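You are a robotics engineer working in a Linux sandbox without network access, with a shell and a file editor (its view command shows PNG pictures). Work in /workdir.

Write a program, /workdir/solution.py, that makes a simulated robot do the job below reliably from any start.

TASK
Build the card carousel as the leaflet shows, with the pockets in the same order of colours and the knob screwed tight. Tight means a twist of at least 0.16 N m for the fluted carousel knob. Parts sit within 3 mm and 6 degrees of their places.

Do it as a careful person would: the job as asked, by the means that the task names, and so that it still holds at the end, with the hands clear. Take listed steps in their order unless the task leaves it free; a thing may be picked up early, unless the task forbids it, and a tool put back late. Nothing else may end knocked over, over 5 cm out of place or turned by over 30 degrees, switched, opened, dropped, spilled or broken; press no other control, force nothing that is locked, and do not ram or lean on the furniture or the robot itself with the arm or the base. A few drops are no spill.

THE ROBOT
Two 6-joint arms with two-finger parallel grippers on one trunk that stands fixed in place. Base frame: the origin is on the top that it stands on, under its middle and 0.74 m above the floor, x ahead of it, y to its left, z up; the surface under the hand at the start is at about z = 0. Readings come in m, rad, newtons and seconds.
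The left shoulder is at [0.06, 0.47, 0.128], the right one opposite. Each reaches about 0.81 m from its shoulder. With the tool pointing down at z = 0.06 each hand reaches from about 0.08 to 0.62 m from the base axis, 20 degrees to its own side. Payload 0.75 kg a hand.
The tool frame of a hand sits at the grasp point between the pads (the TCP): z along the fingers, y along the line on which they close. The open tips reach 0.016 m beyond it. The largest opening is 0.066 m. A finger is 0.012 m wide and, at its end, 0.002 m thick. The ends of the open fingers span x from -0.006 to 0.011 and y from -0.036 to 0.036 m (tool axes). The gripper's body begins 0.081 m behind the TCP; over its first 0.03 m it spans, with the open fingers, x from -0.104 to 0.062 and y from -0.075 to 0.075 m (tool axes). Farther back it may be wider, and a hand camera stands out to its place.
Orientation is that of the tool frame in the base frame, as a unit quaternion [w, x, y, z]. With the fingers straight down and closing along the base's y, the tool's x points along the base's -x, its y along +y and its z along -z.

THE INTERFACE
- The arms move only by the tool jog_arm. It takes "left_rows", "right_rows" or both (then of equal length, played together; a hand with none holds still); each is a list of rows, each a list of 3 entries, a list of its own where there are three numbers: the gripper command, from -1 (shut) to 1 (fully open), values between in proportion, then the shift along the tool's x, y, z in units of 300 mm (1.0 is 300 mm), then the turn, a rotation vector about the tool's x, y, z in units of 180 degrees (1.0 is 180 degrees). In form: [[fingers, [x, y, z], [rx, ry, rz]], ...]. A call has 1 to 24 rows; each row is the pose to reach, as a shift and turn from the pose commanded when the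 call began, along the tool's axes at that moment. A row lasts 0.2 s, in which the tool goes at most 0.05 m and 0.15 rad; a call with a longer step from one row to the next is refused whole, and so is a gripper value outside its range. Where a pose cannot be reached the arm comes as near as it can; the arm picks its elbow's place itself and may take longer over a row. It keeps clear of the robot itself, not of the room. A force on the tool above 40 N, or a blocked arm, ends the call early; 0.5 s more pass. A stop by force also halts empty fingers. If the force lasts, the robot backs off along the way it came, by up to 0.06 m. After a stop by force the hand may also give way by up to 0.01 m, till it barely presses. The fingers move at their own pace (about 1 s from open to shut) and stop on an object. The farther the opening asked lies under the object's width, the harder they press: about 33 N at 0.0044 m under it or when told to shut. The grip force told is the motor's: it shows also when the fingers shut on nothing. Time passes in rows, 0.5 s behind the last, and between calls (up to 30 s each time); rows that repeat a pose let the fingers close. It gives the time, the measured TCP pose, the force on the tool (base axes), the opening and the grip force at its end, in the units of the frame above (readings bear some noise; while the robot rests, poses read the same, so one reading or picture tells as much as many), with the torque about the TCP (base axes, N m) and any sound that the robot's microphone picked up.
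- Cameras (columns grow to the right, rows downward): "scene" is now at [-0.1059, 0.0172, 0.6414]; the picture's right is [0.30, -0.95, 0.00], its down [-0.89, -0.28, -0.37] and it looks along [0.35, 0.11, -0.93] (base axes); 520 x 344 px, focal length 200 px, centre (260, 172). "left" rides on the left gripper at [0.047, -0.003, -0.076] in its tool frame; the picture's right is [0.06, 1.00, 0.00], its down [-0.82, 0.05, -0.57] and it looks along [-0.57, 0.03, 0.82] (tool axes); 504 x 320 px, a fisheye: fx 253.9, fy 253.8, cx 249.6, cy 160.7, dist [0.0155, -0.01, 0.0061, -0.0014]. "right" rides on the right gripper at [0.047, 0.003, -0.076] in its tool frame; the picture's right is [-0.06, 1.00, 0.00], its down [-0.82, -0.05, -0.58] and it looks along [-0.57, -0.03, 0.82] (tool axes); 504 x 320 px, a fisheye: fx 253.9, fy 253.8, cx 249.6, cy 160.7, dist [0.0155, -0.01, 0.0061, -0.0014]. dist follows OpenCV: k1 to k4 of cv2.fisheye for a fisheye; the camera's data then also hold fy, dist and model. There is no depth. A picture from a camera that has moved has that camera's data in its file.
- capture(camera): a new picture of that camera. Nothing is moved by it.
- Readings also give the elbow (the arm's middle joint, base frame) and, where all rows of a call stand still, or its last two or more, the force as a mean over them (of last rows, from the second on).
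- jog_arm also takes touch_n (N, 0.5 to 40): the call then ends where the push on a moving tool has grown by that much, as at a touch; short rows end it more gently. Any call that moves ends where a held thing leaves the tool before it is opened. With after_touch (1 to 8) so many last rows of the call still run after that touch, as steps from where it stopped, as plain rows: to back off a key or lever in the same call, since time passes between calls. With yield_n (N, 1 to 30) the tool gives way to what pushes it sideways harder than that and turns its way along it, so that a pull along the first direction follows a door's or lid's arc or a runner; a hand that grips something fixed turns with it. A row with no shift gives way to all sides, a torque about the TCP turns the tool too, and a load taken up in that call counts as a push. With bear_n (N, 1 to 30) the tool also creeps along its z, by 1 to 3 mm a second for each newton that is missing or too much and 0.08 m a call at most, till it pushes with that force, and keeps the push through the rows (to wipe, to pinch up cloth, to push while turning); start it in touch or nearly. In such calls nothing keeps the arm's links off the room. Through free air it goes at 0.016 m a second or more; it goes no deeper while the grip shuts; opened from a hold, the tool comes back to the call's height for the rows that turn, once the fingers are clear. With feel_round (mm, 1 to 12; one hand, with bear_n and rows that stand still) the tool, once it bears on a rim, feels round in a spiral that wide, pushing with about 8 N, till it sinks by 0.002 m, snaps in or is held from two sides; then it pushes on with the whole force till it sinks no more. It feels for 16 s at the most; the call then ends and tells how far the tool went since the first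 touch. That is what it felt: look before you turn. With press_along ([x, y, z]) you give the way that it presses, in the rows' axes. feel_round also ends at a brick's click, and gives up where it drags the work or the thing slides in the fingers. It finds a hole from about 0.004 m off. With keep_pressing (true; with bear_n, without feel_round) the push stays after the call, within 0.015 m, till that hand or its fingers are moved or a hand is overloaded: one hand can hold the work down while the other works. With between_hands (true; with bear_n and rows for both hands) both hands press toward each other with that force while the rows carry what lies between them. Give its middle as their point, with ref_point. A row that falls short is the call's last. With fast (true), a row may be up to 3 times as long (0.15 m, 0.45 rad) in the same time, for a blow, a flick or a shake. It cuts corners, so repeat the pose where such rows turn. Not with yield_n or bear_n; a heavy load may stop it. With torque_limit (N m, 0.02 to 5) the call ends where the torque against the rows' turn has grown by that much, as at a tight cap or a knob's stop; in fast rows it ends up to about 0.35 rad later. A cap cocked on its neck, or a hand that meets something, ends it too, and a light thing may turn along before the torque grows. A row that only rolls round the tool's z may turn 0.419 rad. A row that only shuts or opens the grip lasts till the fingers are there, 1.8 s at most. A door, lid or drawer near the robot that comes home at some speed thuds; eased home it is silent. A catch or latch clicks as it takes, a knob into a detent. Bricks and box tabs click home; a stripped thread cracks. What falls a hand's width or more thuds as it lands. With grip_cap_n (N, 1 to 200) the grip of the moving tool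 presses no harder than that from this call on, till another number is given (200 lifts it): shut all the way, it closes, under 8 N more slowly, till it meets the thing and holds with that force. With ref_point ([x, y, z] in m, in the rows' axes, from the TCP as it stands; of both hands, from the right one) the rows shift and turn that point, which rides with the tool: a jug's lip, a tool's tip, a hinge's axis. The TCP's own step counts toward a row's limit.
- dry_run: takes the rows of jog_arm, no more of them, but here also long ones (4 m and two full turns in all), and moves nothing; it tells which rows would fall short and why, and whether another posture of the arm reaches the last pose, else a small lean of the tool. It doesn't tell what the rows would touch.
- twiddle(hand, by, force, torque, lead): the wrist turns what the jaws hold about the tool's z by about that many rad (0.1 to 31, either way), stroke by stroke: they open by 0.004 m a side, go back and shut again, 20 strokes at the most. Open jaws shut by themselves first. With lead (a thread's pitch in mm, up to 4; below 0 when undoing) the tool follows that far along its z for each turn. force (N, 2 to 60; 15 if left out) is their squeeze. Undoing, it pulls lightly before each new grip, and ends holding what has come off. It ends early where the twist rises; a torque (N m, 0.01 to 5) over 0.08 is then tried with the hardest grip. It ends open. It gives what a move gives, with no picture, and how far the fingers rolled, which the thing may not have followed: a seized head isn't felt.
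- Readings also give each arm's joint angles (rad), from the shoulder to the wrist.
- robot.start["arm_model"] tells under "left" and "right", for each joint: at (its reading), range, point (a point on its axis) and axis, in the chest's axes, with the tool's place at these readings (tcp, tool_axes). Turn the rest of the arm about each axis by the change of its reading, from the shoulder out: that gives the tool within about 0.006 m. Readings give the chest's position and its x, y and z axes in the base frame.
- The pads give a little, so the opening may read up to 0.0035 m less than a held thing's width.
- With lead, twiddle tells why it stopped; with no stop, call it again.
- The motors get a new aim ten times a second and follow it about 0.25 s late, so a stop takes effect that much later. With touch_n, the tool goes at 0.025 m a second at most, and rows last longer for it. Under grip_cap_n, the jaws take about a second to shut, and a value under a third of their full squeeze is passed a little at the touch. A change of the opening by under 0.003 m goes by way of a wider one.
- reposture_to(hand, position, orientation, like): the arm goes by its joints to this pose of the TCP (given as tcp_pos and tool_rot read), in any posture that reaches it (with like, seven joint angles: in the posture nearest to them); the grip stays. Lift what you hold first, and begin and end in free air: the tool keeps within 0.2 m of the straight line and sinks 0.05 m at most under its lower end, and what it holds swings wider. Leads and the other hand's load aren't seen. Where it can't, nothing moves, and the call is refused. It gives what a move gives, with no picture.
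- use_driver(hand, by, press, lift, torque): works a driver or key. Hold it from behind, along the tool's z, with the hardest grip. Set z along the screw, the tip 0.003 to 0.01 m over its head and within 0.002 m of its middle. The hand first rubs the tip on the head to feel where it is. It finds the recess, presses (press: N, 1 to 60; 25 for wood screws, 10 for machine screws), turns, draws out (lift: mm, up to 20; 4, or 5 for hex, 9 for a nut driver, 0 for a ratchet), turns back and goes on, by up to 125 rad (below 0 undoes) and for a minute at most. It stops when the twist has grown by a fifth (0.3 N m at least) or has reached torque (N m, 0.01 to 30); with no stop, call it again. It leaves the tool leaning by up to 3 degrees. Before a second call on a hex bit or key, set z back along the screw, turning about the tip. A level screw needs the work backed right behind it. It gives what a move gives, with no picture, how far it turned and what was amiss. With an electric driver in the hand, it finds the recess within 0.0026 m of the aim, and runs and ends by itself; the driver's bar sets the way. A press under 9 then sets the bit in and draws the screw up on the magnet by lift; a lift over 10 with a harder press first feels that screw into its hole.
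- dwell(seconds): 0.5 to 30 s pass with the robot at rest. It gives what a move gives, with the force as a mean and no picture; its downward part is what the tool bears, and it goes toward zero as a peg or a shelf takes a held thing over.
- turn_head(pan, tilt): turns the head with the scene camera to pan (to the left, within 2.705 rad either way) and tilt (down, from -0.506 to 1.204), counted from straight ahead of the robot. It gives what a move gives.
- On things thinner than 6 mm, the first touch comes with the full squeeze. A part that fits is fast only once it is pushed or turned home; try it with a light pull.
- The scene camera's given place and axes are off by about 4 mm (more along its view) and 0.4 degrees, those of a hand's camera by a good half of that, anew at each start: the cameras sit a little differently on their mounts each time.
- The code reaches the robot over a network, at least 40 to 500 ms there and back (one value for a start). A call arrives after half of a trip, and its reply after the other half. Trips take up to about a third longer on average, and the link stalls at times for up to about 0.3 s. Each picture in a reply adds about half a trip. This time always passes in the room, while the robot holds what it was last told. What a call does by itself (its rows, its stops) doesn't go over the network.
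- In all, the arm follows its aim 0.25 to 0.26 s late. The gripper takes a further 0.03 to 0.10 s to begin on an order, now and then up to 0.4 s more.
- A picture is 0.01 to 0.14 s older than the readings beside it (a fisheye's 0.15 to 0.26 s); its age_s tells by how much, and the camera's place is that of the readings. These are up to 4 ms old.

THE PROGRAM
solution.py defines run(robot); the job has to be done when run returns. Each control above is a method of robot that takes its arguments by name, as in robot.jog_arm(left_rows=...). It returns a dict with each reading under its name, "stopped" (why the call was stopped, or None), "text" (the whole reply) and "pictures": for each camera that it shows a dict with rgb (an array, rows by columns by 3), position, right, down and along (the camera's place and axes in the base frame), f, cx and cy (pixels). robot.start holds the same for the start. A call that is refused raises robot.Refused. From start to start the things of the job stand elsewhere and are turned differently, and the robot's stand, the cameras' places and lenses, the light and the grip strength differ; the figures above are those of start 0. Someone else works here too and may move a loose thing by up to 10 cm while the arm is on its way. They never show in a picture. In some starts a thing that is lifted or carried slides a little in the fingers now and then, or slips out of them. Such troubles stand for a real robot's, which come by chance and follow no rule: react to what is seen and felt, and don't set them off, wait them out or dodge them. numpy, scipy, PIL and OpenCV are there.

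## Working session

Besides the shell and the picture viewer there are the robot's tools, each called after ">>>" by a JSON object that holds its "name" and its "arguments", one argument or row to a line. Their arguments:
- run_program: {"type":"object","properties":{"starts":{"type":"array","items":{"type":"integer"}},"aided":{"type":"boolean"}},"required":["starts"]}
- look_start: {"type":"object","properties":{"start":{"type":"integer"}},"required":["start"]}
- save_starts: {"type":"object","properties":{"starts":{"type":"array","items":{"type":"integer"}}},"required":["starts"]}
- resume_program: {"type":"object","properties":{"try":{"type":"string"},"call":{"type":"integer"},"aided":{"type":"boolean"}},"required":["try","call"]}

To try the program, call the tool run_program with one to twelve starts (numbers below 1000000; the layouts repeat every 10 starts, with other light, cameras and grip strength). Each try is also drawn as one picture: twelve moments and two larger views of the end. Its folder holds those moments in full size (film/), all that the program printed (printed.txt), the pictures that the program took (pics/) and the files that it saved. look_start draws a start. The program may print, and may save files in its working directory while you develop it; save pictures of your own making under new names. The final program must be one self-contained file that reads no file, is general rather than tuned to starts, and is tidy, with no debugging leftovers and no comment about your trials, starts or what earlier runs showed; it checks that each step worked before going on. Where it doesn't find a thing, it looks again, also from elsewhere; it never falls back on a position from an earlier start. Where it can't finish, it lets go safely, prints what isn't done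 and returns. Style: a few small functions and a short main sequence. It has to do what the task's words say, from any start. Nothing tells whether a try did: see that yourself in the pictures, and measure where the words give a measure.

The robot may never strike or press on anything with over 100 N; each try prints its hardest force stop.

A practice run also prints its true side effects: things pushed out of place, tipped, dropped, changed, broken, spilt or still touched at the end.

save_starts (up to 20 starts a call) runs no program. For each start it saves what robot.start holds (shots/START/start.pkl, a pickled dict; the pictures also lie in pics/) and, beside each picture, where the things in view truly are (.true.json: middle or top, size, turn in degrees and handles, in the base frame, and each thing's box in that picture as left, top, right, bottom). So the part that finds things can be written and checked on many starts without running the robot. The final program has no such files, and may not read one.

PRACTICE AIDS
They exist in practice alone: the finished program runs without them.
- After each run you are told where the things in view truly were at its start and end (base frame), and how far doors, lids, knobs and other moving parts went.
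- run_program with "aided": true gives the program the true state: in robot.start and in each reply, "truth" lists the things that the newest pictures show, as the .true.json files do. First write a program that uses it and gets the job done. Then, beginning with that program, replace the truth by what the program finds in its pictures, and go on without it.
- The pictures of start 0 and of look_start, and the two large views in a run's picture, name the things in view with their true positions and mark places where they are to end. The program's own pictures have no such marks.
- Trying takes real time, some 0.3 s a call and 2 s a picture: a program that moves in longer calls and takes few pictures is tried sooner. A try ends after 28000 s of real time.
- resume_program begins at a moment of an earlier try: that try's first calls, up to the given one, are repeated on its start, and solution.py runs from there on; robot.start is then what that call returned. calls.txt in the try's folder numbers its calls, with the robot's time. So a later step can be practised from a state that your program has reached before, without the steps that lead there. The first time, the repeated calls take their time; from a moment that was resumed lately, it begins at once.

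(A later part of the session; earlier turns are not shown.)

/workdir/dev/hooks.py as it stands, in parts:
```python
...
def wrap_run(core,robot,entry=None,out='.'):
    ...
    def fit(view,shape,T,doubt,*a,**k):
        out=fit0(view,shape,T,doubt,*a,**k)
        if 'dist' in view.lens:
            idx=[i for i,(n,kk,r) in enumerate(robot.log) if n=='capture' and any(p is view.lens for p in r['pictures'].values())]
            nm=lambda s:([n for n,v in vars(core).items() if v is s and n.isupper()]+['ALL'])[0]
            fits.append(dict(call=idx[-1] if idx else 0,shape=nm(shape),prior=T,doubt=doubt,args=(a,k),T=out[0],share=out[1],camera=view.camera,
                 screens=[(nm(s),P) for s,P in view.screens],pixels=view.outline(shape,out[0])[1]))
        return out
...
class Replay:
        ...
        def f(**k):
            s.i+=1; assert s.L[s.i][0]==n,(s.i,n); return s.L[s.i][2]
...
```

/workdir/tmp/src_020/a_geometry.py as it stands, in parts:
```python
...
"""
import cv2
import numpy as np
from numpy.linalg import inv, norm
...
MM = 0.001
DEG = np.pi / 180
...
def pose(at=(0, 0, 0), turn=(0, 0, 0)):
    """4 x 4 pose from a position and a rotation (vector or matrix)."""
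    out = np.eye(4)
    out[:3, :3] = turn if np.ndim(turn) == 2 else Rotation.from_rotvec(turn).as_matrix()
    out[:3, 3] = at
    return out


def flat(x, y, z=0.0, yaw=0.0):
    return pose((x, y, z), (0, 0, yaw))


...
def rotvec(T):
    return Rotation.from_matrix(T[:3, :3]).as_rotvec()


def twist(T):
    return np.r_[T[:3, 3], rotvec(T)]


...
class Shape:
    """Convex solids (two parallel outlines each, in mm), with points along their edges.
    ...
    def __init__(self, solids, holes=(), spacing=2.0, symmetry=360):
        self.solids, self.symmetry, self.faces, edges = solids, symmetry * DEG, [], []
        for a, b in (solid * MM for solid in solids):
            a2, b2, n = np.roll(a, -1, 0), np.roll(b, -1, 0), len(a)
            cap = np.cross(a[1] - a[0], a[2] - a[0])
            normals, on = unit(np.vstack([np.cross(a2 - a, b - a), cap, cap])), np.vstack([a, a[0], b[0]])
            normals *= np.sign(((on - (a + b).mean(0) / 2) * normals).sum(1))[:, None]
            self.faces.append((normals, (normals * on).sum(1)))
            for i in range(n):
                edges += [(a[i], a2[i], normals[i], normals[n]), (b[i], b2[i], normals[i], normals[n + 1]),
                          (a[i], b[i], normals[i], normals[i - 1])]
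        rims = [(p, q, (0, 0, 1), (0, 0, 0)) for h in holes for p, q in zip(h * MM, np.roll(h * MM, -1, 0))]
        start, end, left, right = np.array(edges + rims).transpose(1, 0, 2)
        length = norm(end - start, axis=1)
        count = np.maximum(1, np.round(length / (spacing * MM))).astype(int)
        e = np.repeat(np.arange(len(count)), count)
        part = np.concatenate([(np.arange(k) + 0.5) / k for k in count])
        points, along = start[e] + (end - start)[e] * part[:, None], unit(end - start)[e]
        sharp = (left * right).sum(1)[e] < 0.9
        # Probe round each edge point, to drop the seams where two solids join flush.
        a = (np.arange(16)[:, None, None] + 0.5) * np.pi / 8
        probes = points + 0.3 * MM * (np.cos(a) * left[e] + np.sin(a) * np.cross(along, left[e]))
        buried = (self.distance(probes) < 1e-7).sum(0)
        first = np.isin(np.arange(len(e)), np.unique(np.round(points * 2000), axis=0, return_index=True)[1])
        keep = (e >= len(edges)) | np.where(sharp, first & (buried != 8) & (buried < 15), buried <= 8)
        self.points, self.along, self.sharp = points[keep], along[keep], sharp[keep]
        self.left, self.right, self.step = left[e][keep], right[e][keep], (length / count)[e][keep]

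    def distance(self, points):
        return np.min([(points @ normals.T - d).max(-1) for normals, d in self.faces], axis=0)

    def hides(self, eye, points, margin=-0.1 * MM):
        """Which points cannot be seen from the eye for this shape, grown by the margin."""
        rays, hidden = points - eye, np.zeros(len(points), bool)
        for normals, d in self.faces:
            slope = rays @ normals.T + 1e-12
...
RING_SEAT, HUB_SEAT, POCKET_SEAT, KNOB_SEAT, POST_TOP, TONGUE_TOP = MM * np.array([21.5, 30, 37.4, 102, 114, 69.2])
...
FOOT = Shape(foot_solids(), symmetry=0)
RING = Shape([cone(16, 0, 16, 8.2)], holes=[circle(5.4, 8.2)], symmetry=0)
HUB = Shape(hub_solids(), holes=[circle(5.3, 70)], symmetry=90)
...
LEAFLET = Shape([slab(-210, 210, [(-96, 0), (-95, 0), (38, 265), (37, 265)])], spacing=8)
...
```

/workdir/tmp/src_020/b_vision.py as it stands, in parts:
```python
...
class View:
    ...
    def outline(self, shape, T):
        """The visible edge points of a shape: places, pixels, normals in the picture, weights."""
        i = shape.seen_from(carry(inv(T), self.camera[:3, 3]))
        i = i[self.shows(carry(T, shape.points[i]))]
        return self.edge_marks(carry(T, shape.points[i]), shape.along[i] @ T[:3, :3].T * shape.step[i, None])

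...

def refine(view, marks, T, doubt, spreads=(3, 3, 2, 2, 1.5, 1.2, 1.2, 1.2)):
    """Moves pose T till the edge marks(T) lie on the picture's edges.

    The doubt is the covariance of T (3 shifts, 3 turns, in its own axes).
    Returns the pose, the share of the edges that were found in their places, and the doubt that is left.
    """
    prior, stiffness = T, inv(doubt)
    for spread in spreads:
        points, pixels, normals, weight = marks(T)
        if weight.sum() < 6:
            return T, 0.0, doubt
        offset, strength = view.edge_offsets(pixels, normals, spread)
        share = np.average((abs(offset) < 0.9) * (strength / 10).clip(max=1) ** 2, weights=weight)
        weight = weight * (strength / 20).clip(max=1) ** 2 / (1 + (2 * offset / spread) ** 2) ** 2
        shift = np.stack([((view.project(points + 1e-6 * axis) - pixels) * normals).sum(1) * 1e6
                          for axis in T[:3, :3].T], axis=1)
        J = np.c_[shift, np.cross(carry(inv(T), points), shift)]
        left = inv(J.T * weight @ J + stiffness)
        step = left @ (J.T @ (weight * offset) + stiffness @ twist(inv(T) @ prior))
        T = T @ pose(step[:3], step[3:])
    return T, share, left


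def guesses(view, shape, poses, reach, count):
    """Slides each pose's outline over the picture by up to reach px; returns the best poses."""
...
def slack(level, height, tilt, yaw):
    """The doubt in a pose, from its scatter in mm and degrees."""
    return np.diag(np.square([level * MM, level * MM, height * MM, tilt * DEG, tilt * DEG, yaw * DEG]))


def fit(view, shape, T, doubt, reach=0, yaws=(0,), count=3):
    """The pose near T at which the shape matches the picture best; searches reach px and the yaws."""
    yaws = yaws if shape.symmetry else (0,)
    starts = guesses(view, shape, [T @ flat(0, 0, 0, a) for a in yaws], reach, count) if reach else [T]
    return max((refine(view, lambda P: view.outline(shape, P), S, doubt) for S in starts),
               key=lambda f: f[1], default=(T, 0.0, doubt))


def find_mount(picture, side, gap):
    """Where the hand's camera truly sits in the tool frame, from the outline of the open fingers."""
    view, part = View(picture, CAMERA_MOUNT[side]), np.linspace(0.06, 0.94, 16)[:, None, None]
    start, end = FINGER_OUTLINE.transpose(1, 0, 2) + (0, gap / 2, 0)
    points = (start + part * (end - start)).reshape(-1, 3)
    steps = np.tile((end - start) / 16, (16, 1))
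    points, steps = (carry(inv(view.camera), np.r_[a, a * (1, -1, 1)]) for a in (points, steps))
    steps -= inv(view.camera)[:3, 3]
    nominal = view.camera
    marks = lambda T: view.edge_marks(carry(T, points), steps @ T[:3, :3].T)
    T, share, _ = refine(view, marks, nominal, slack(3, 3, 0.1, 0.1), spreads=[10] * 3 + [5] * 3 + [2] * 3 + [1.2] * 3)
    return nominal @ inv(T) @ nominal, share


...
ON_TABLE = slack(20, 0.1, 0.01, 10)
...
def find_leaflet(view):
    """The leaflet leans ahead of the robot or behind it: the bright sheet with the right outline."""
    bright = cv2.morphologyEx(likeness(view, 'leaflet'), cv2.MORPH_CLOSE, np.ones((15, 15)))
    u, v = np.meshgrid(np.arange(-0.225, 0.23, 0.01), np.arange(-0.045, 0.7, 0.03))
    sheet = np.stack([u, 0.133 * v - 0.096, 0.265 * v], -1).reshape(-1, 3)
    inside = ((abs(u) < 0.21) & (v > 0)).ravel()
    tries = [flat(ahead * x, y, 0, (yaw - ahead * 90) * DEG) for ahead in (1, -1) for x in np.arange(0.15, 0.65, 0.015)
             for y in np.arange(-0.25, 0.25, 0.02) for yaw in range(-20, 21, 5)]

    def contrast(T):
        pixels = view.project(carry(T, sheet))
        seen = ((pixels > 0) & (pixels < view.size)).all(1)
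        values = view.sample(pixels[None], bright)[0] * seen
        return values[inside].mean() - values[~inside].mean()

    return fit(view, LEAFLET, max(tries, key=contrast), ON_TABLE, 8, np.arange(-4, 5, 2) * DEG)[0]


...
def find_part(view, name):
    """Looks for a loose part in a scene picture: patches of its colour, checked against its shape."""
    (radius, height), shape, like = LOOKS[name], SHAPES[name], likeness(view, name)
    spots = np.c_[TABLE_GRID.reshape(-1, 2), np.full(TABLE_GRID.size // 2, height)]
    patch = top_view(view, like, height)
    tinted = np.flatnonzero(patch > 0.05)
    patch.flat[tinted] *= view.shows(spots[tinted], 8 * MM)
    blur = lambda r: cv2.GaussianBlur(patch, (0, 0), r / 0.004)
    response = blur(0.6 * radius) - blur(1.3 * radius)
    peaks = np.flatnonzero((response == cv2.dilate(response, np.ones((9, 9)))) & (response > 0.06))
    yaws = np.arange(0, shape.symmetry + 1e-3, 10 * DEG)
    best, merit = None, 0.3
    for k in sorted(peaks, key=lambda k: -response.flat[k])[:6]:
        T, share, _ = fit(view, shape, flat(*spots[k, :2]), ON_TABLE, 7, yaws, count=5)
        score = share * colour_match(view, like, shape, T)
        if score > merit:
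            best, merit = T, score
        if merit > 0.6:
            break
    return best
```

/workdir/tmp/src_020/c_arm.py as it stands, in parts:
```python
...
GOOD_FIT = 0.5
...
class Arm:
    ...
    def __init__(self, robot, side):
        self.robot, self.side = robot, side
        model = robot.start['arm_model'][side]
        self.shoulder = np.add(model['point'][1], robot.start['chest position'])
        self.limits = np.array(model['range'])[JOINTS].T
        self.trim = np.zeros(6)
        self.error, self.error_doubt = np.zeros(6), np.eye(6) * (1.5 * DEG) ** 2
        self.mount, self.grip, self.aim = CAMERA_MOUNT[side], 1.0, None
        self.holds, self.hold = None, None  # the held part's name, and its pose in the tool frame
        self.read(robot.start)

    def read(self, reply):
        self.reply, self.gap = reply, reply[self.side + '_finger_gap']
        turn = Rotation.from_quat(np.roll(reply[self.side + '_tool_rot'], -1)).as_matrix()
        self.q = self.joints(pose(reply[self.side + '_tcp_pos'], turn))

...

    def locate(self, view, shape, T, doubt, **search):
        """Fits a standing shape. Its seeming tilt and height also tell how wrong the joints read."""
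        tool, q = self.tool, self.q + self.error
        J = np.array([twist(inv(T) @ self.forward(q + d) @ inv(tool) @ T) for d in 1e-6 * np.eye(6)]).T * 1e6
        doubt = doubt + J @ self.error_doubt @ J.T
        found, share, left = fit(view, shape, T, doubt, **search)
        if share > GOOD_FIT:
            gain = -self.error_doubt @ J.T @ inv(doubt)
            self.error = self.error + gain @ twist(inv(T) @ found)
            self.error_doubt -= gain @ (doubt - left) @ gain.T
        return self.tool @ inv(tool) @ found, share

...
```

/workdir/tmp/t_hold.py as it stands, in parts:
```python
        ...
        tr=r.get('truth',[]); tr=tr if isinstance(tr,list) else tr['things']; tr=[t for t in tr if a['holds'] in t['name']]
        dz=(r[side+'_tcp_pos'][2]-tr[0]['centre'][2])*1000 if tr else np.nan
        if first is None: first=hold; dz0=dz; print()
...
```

```bash
cd /workdir; sed -i "s/dz=(r\[side+'_tcp_pos'\]\[2\]/dz=(tool[2,3]/" tmp/t_hold.py; python tmp/t_hold.py runs/020_start19 | cut -c1-175
```

```text
19 20 foot new 0.55 [ 1.   0.1 -0.2  0.1 -0.2  0. ] old 0.58 [ 1.1  0.2 -0.4  0.2 -0.2  0.1] true slide 0 [5.  5.5 5.1 5.1] 0.1s

19 40 foot new 0.32 [-0.2 -0.1 15.4 -0.2  0.1 -0. ] old 0.22 [2.  0.5 0.4 0.2 0.1 0.7] true slide 0 [2.7 3.1 3.2 2. ] 0.1s

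19 61 foot new 0.56 [ 0.6  0.   0.1 -0.1 -0.3  0. ] old 0.55 [ 0.7  0.   0.  -0.1 -0.3 -0.1] true slide 0 [5.3 5.6 5.2 5.2] 0.1s

19 82 ring new 0.99 [0.8 0.2 0.4 0.1 0.2 0.1] old 0.97 [0.8 0.3 0.3 0.4 0.4 0.3] true slide 0 [9.7 9.5 9.6 9.9] 0.0s
19 85 ring new 0.80 [ 0.2 -0.  -0.6  0.1  0.3  0. ] old 0.81 [ 0.2  0.  -0.5  0.5 -0.   0.2] true slide 2 [7.7 8.  7.8 7.8] 0.0s
19 87 ring new 0.86 [ 0.2  0.  -0.6  0.3  0.7  0. ] old 0.88 [ 0.3  0.  -0.8  1.4  0.9  0.2] true slide 2 [8.5 8.5 8.6 8.6] 0.0s
19 91 ring new 0.88 [ 0.2 -0.  -0.5  0.2  0.6 -0.1] old 0.87 [ 0.3  0.  -0.7  1.2  0.9  0.1] true slide 2 [8.8 8.8 8.8 8.8] 0.0s
19 99 ring new 0.72 [ 0.5 -0.1 -1.7  0.1  0.5  0. ] old 0.73 [ 0.6 -0.  -2.1  0.8  0.8  0. ] true slide 1 [5.8 7.2 6.6 6.6] 0.0s

19 118 hub new 0.62 [-0.1  0.3 -0.2  0.1 -0.1  0. ] old 0.61 [-0.2  0.3 -0.1  0.2 -0.1  0. ] true slide 0 [6.2 6.1 6.2 6.1] 0.5s
19 120 hub new 0.68 [-0.  -0.1  0.  -0.1 -0.2  0.1] old 0.67 [-0.  -0.1  0.  -0.1 -0.2  0.2] true slide -1 [6.7 6.7 6.8 6.8] 0.5s
19 122 hub new 0.64 [ 0.1 -0.  -0.2 -0.1 -0.3  0.1] old 0.65 [ 0.  -0.  -0.1 -0.1 -0.2  0.1] true slide 1 [6.4 6.4 6.4 6.4] 0.5s
19 132 hub new 0.65 [ 0.1 -0.  -0.3 -0.1 -0.3  0.1] old 0.64 [ 0.1 -0.1 -0.2 -0.1 -0.3  0.1] true slide 2 [6.4 6.5 6.4 6.4] 0.5s
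19 141 hub new 0.65 [ 0.1 -0.  -0.3 -0.1 -0.3  0.1] old 0.64 [ 0.1 -0.1 -0.2 -0.1 -0.3  0.1] true slide 1 [6.3 6.5 6.4 6.4] 0.5s
19 149 hub new 0.54 [ 0.1 -0.1 -0.7 -0.2 -0.  -0.3] old 0.55 [ 0.1 -0.  -0.8 -0.3 -0.2 -0.3] true slide 0 [5.4 5.2 5.3 5.4] 0.5s

19 168 green new 0.66 [ 0.1  0.1 -0.  -0.   0.1 -0. ] old 0.65 [0.2 0.1 0.  0.2 0.5 0.1] true slide 0 [6.5 6.4 6.6 6.6] 0.3s
19 170 green new 0.69 [ 0.3  0.1 11.2 -0.3 -0.4  0.2] old 0.44 [ 1.   0.2  0.1  1.2 -0.3  0.2] true slide 11 [6.8 6.9 6.9 4. ] 0.3s
19 172 green new 0.69 [ 0.3  0.1 11.3 -0.4 -0.6  0.2] old 0.37 [ 0.7  0.1  0.2  1.2 -0.7  0.1] true slide 10 [6.7 6.9 6.9 3.7] 0.3s
19 174 green new 0.66 [ 0.3  0.1 11.2 -0.4 -0.5  0.2] old 0.36 [ 0.6  0.1  0.2  1.2 -0.4  0.1] true slide 10 [6.6 6.6 6.6 3.7] 0.3s
19 178 green new 0.63 [ 0.5 -0.   9.5  0.4  2.4 -0.9] old 0.28 [ 2.8  0.3  1.1  1.9 -3.5 -0.3] true slide 8 [6.1 6.3 6.3 2.6] 0.3s

19 199 blue new 0.68 [ 0.1 -0.1 -0.4  0.1  0.4  0. ] old 0.68 [ 0.1 -0.1 -0.4  0.1  0.4  0. ] true slide 0 [6.6 6.8 6.5 6.8] 0.3s
19 203 blue new 0.68 [ 0.   0.   5.9 -0.2 -0.7  0. ] old 0.43 [ 3.  -0.7  1.1 -1.2 -1.1  0.1] true slide 8 [6.6 6.7 6.8 2.6] 0.3s
19 205 blue new 0.67 [-0.   0.   5.7 -0.2 -0.7 -0. ] old 0.51 [ 5.2 -0.5  2.1 -2.2 -1.4 -0.1] true slide 6 [6.5 6.7 6.5 3.4] 0.3s
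19 215 blue new 0.66 [-0.   0.   5.7 -0.2 -0.8 -0. ] old 0.51 [ 3.8 -0.4  2.2 -2.3 -1.1 -0.1] true slide 5 [6.4 6.6 6.6 3.4] 0.3s
19 224 blue new 0.66 [ 0.   0.   5.7 -0.2 -0.8 -0. ] old 0.49 [ 5.3 -0.4  2.3 -2.3 -1.4 -0. ] true slide 5 [6.2 6.6 6.6 3.4] 0.3s
19 226 blue new 0.68 [ 0.   0.   5.8 -0.2 -0.8 -0. ] old 0.49 [ 4.6 -0.4  2.1 -2.2 -1.3 -0.1] true slide 5 [6.6 6.7 6.8 2.8] 0.3s
19 230 blue new 0.41 [ 0.9 -0.2 -3.7 -0.2  3.4  0. ] old 0.27 [ 2.6  0.2 -0.3 -2.2 -0.1 -0.5] true slide -7 [3.7 3.8 4.1 2.8] 0.3s

19 249 yellow new 0.81 [-0.4 -0.1  0.5 -0.   0.3 -0.1] old 0.80 [-0.5 -0.1  0.6 -0.   0.3 -0.1] true slide 0 [7.6 8.  8.1 8. ] 0.3s
19 253 yellow new 0.76 [ 0.3 -0.  -0.4  0.2  0.1  0.1] old 0.76 [ 0.4 -0.  -0.5  0.2  0.1  0.1] true slide 1 [7.4 7.5 7.6 7.6] 0.3s
19 255 yellow new 0.73 [ 0.2 -0.1 -0.4  0.3 -0.   0.1] old 0.72 [ 0.3 -0.1 -0.5  0.2 -0.   0.1] true slide 1 [7.1 7.3 7.3 7.3] 0.3s
19 257 yellow new 0.73 [-0.1 -0.1 -0.5  0.3 -0.2  0.1] old 0.74 [ 0.1 -0.1 -0.4  0.3 -0.1  0.1] true slide 0 [7.1 7.3 7.3 7.3] 0.3s
19 262 yellow new 0.72 [-0.1 -0.1 -0.4  0.3  0.1  0.1] old 0.72 [-0.1 -0.1 -0.4  0.3  0.   0.1] true slide -1 [7.2 7.2 7.2 7.2] 0.3s
19 266 yellow new 0.70 [-0.2 -0.1 -1.1  0.5 -3.7  0.4] old 0.68 [ 0.2 -0.1 -0.7  0.6 -2.   0.4] true slide -0 [6.7 6.8 7.  6.3] 0.3s

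19 297 red new 0.67 [ 0.4 -0.5 -0.4 -0.1  0.7 -0. ] old 0.67 [ 0.5 -0.6 -0.4 -0.1  0.6 -0. ] true slide 0 [6.7 5.7 5.1 6.7] 0.3s
19 300 red new 0.73 [ 0.5  0.  -0.2  0.1 -0.6  0.2] old 0.71 [ 0.9  0.  -0.4  0.  -0.6  0.2] true slide 2 [7.2 7.1 7.3 7.3] 0.3s
19 302 red new 0.72 [ 0.2  0.  -0.1  0.1 -0.6  0.1] old 0.71 [ 0.2  0.  -0.3  0.1 -1.1  0.1] true slide -3 [7.  7.1 7.2 7.2] 0.3s
19 312 red new 0.69 [ 0.1 -0.  -0.   0.2 -0.6  0.1] old 0.69 [ 0.   0.  -0.4  0.1 -1.   0.1] true slide -2 [6.9 6.9 6.9 6.9] 0.3s
19 316 red new 0.71 [ 0.1  0.  -0.5  0.1 -1.   0.1] old 0.71 [ 0.1  0.  -0.4  0.1 -1.1  0.1] true slide -3 [7.  7.1 7.  7. ] 0.3s

19 336 knob new 0.62 [ 0.7 -0.   0.3  0.1 -0.1  0. ] old 0.62 [ 0.8 -0.1  0.2  0.4  0.1  0. ] true slide 0 [3.6 5.7 5.4 6.2] 0.0s
19 339 knob new 0.52 [ 0.5  0.1  2.7 -0.   0.6 -0. ] old 0.41 [2.3 0.  0.6 0.7 0.3 0.1] true slide 4 [5.2 5.1 4.3 1.3] 0.0s
19 341 knob new 0.40 [ 0.1  0.1  3.1  0.   0.3 -0. ] old 0.39 [0.9 0.1 1.9 0.6 1.  0.1] true slide 1 [3.2 3.6 4.  2.2] 0.0s
19 346 knob new 0.43 [ 0.1 -0.1  3.   0.  -0.1  0. ] old 0.39 [0.8 0.3 2.  0.  0.7 0.1] true slide 3 [2.9 4.2 4.3 1.9] 0.0s
19 349 knob new 0.54 [ 0.2  0.1  3.  -0.1  2.  -0. ] old 0.57 [ 0.6  0.3  2.4 -1.3  3.1  0. ] true slide 3 [4.2 5.2 5.4 5. ] 0.0s
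```

```bash
cd /workdir; python - <<'E'
import re
def sub(path,old,new,count=1):
    s=open(path).read(); assert old in s,(path,old); open(path,'w').write(s.replace(old,new,count))
g='src/a_geometry.py'
sub(g,"import cv2\n","import copy\n\nimport cv2\n")
sub(g,"""        self.left, self.right, self.step = left[e][keep], right[e][keep], (length / count)[e][keep]
""","""        self.left, self.right, self.step = left[e][keep], right[e][keep], (length / count)[e][keep]

    def between(self, low, high):
        \"\"\"The same solids, with only the edges between two heights (mm).\"\"\"
        part, keep = copy.copy(self), (self.points[:, 2] > low * MM) & (self.points[:, 2] < high * MM)
        for field in ('points', 'along', 'sharp', 'left', 'right', 'step'):
            setattr(part, field, getattr(self, field)[keep])
        return part
""")
sub(g,"RING = Shape(","DISC, POST = FOOT.between(-1, 22), FOOT.between(101, 115)  # the post's shiny shaft shows false edges\nRING = Shape(")
v='src/b_vision.py'
sub(v,"def refine(view, marks, T, doubt, spreads=(3, 3, 2, 2, 1.5, 1.2, 1.2, 1.2)):","def refine(view, marks, T, doubt, spreads=(3, 2, 2, 1.5, 1.2, 1.2, 1.2), prior=None):")
sub(v,"The doubt is the covariance of T (3 shifts, 3 turns, in its own axes).","The doubt is the covariance (3 shifts, 3 turns, in its own axes) of the prior, which is T if none is given.")
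sub(v,"prior, stiffness = T, inv(doubt)","prior, stiffness = T if prior is None else prior, inv(doubt)")
s=open(v).read()
a=s.index("def fit(view"); b=s.index("def find_mount")
s=s[:a]+'''def spun(shape, T, span, step):
    """A pose turned about its axis by up to span degrees either way."""
    span = min(span, round(shape.symmetry / DEG / 2))
    return [T @ flat(0, 0, 0, yaw * DEG) for yaw in range(-(span // step) * step, span + 1, step)]


def fit(view, shape, starts, doubt, reach, count=3):
    """The pose at which the shape matches the picture best, up to reach px from one of the starts."""
    tries = [refine(view, lambda T: view.outline(shape, T), S, doubt) for S in guesses(view, shape, starts, reach, count)]
    return max(tries, key=lambda f: f[1], default=(starts[0], 0.0, doubt))


def lean_to_post(view, T, doubt):
    """Leans the fitted foot till its post's top lies where the picture shows it, if it does."""
    leans = [np.cross((0, 0, 1), (inv(T) @ P)[:3, 3]) / POST_TOP for P in guesses(view, POST, [T], 11, 4)]
    tries = [refine(view, lambda P: view.outline(POST, P), T @ pose(turn=lean), doubt, (1.5, 1.2, 1.2, 1.2), T)
             for lean in leans]
    oddness = lambda P: twist(inv(T) @ P) @ inv(doubt) @ twist(inv(T) @ P)
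    found, share, left = max(tries, key=lambda f: f[1] - 0.02 * oddness(f[0]), default=(T, 0.0, doubt))
    note('post', round(share, 2), np.round([f[1] for f in tries], 2) * 100, rotvec(inv(T) @ found) / DEG, round(oddness(found), 1))
    return (found, left) if share > 0.4 else (T, doubt)


'''+s[b:]
s=s.replace("return fit(view, LEAFLET, max(tries, key=contrast), ON_TABLE, 8, np.arange(-4, 5, 2) * DEG)[0]","return fit(view, LEAFLET, spun(LEAFLET, max(tries, key=contrast), 4, 2), ON_TABLE, 8)[0]")
s=s.replace("    yaws = np.arange(0, shape.symmetry + 1e-3, 10 * DEG)\n","")
s=s.replace("fit(view, shape, flat(*spots[k, :2]), ON_TABLE, 7, yaws, count=5)","fit(view, shape, spun(shape, flat(*spots[k, :2]), 180, 10), ON_TABLE, 7, 5)")
open(v,'w').write(s)
c='src/c_arm.py'
sub(c,"def locate(self, view, shape, T, doubt, **search):","def locate(self, view, shape, T, wide):")
sub(c,"""        doubt = doubt + J @ self.error_doubt @ J.T
        found, share, left = fit(view, shape, T, doubt, **search)
        if share > GOOD_FIT:
""","""        doubt = slack(15 if wide else 4, 0.3, 0.05, 3) + J @ self.error_doubt @ J.T
        starts, reach, count = (spun(shape, T, 45, 4), 45, 5) if wide else ([T], 6, 2)
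        found, share, left = fit(view, DISC if shape is FOOT else shape, starts, doubt, reach, count)
        if share > GOOD_FIT:
            if shape is FOOT:
                found, left = lean_to_post(view, found, left)
""")
sub(c,"""        self.holds, self.hold = None, None  # the held part's name, and its pose in the tool frame
""","""        self.holds = None  # the held part's name
        self.hold = self.first_hold = None  # its pose in the tool frame, now and just after the grasp
""")
h='dev/hooks.py'
sub(h,"nm=lambda s:([n for n,v in vars(core).items() if v is s and n.isupper()]+['ALL'])[0]","nm=lambda s:([n for n,v in vars(core).items() if v is s and n.isupper()]+['ALL'])[0]")
sub(h,"prior=T,doubt","prior=T[len(T)//2],doubt")
E
grep -n "gain" src/c_arm.py
```

```text
12:    """How far each joint must be aimed beyond q, against the arm's weight and, going this way, its friction."""
154:            gain = -self.error_doubt @ J.T @ inv(doubt)
155:            self.error = self.error + gain @ twist(inv(T) @ found)
156:            self.error_doubt -= gain @ (doubt - left) @ gain.T
```

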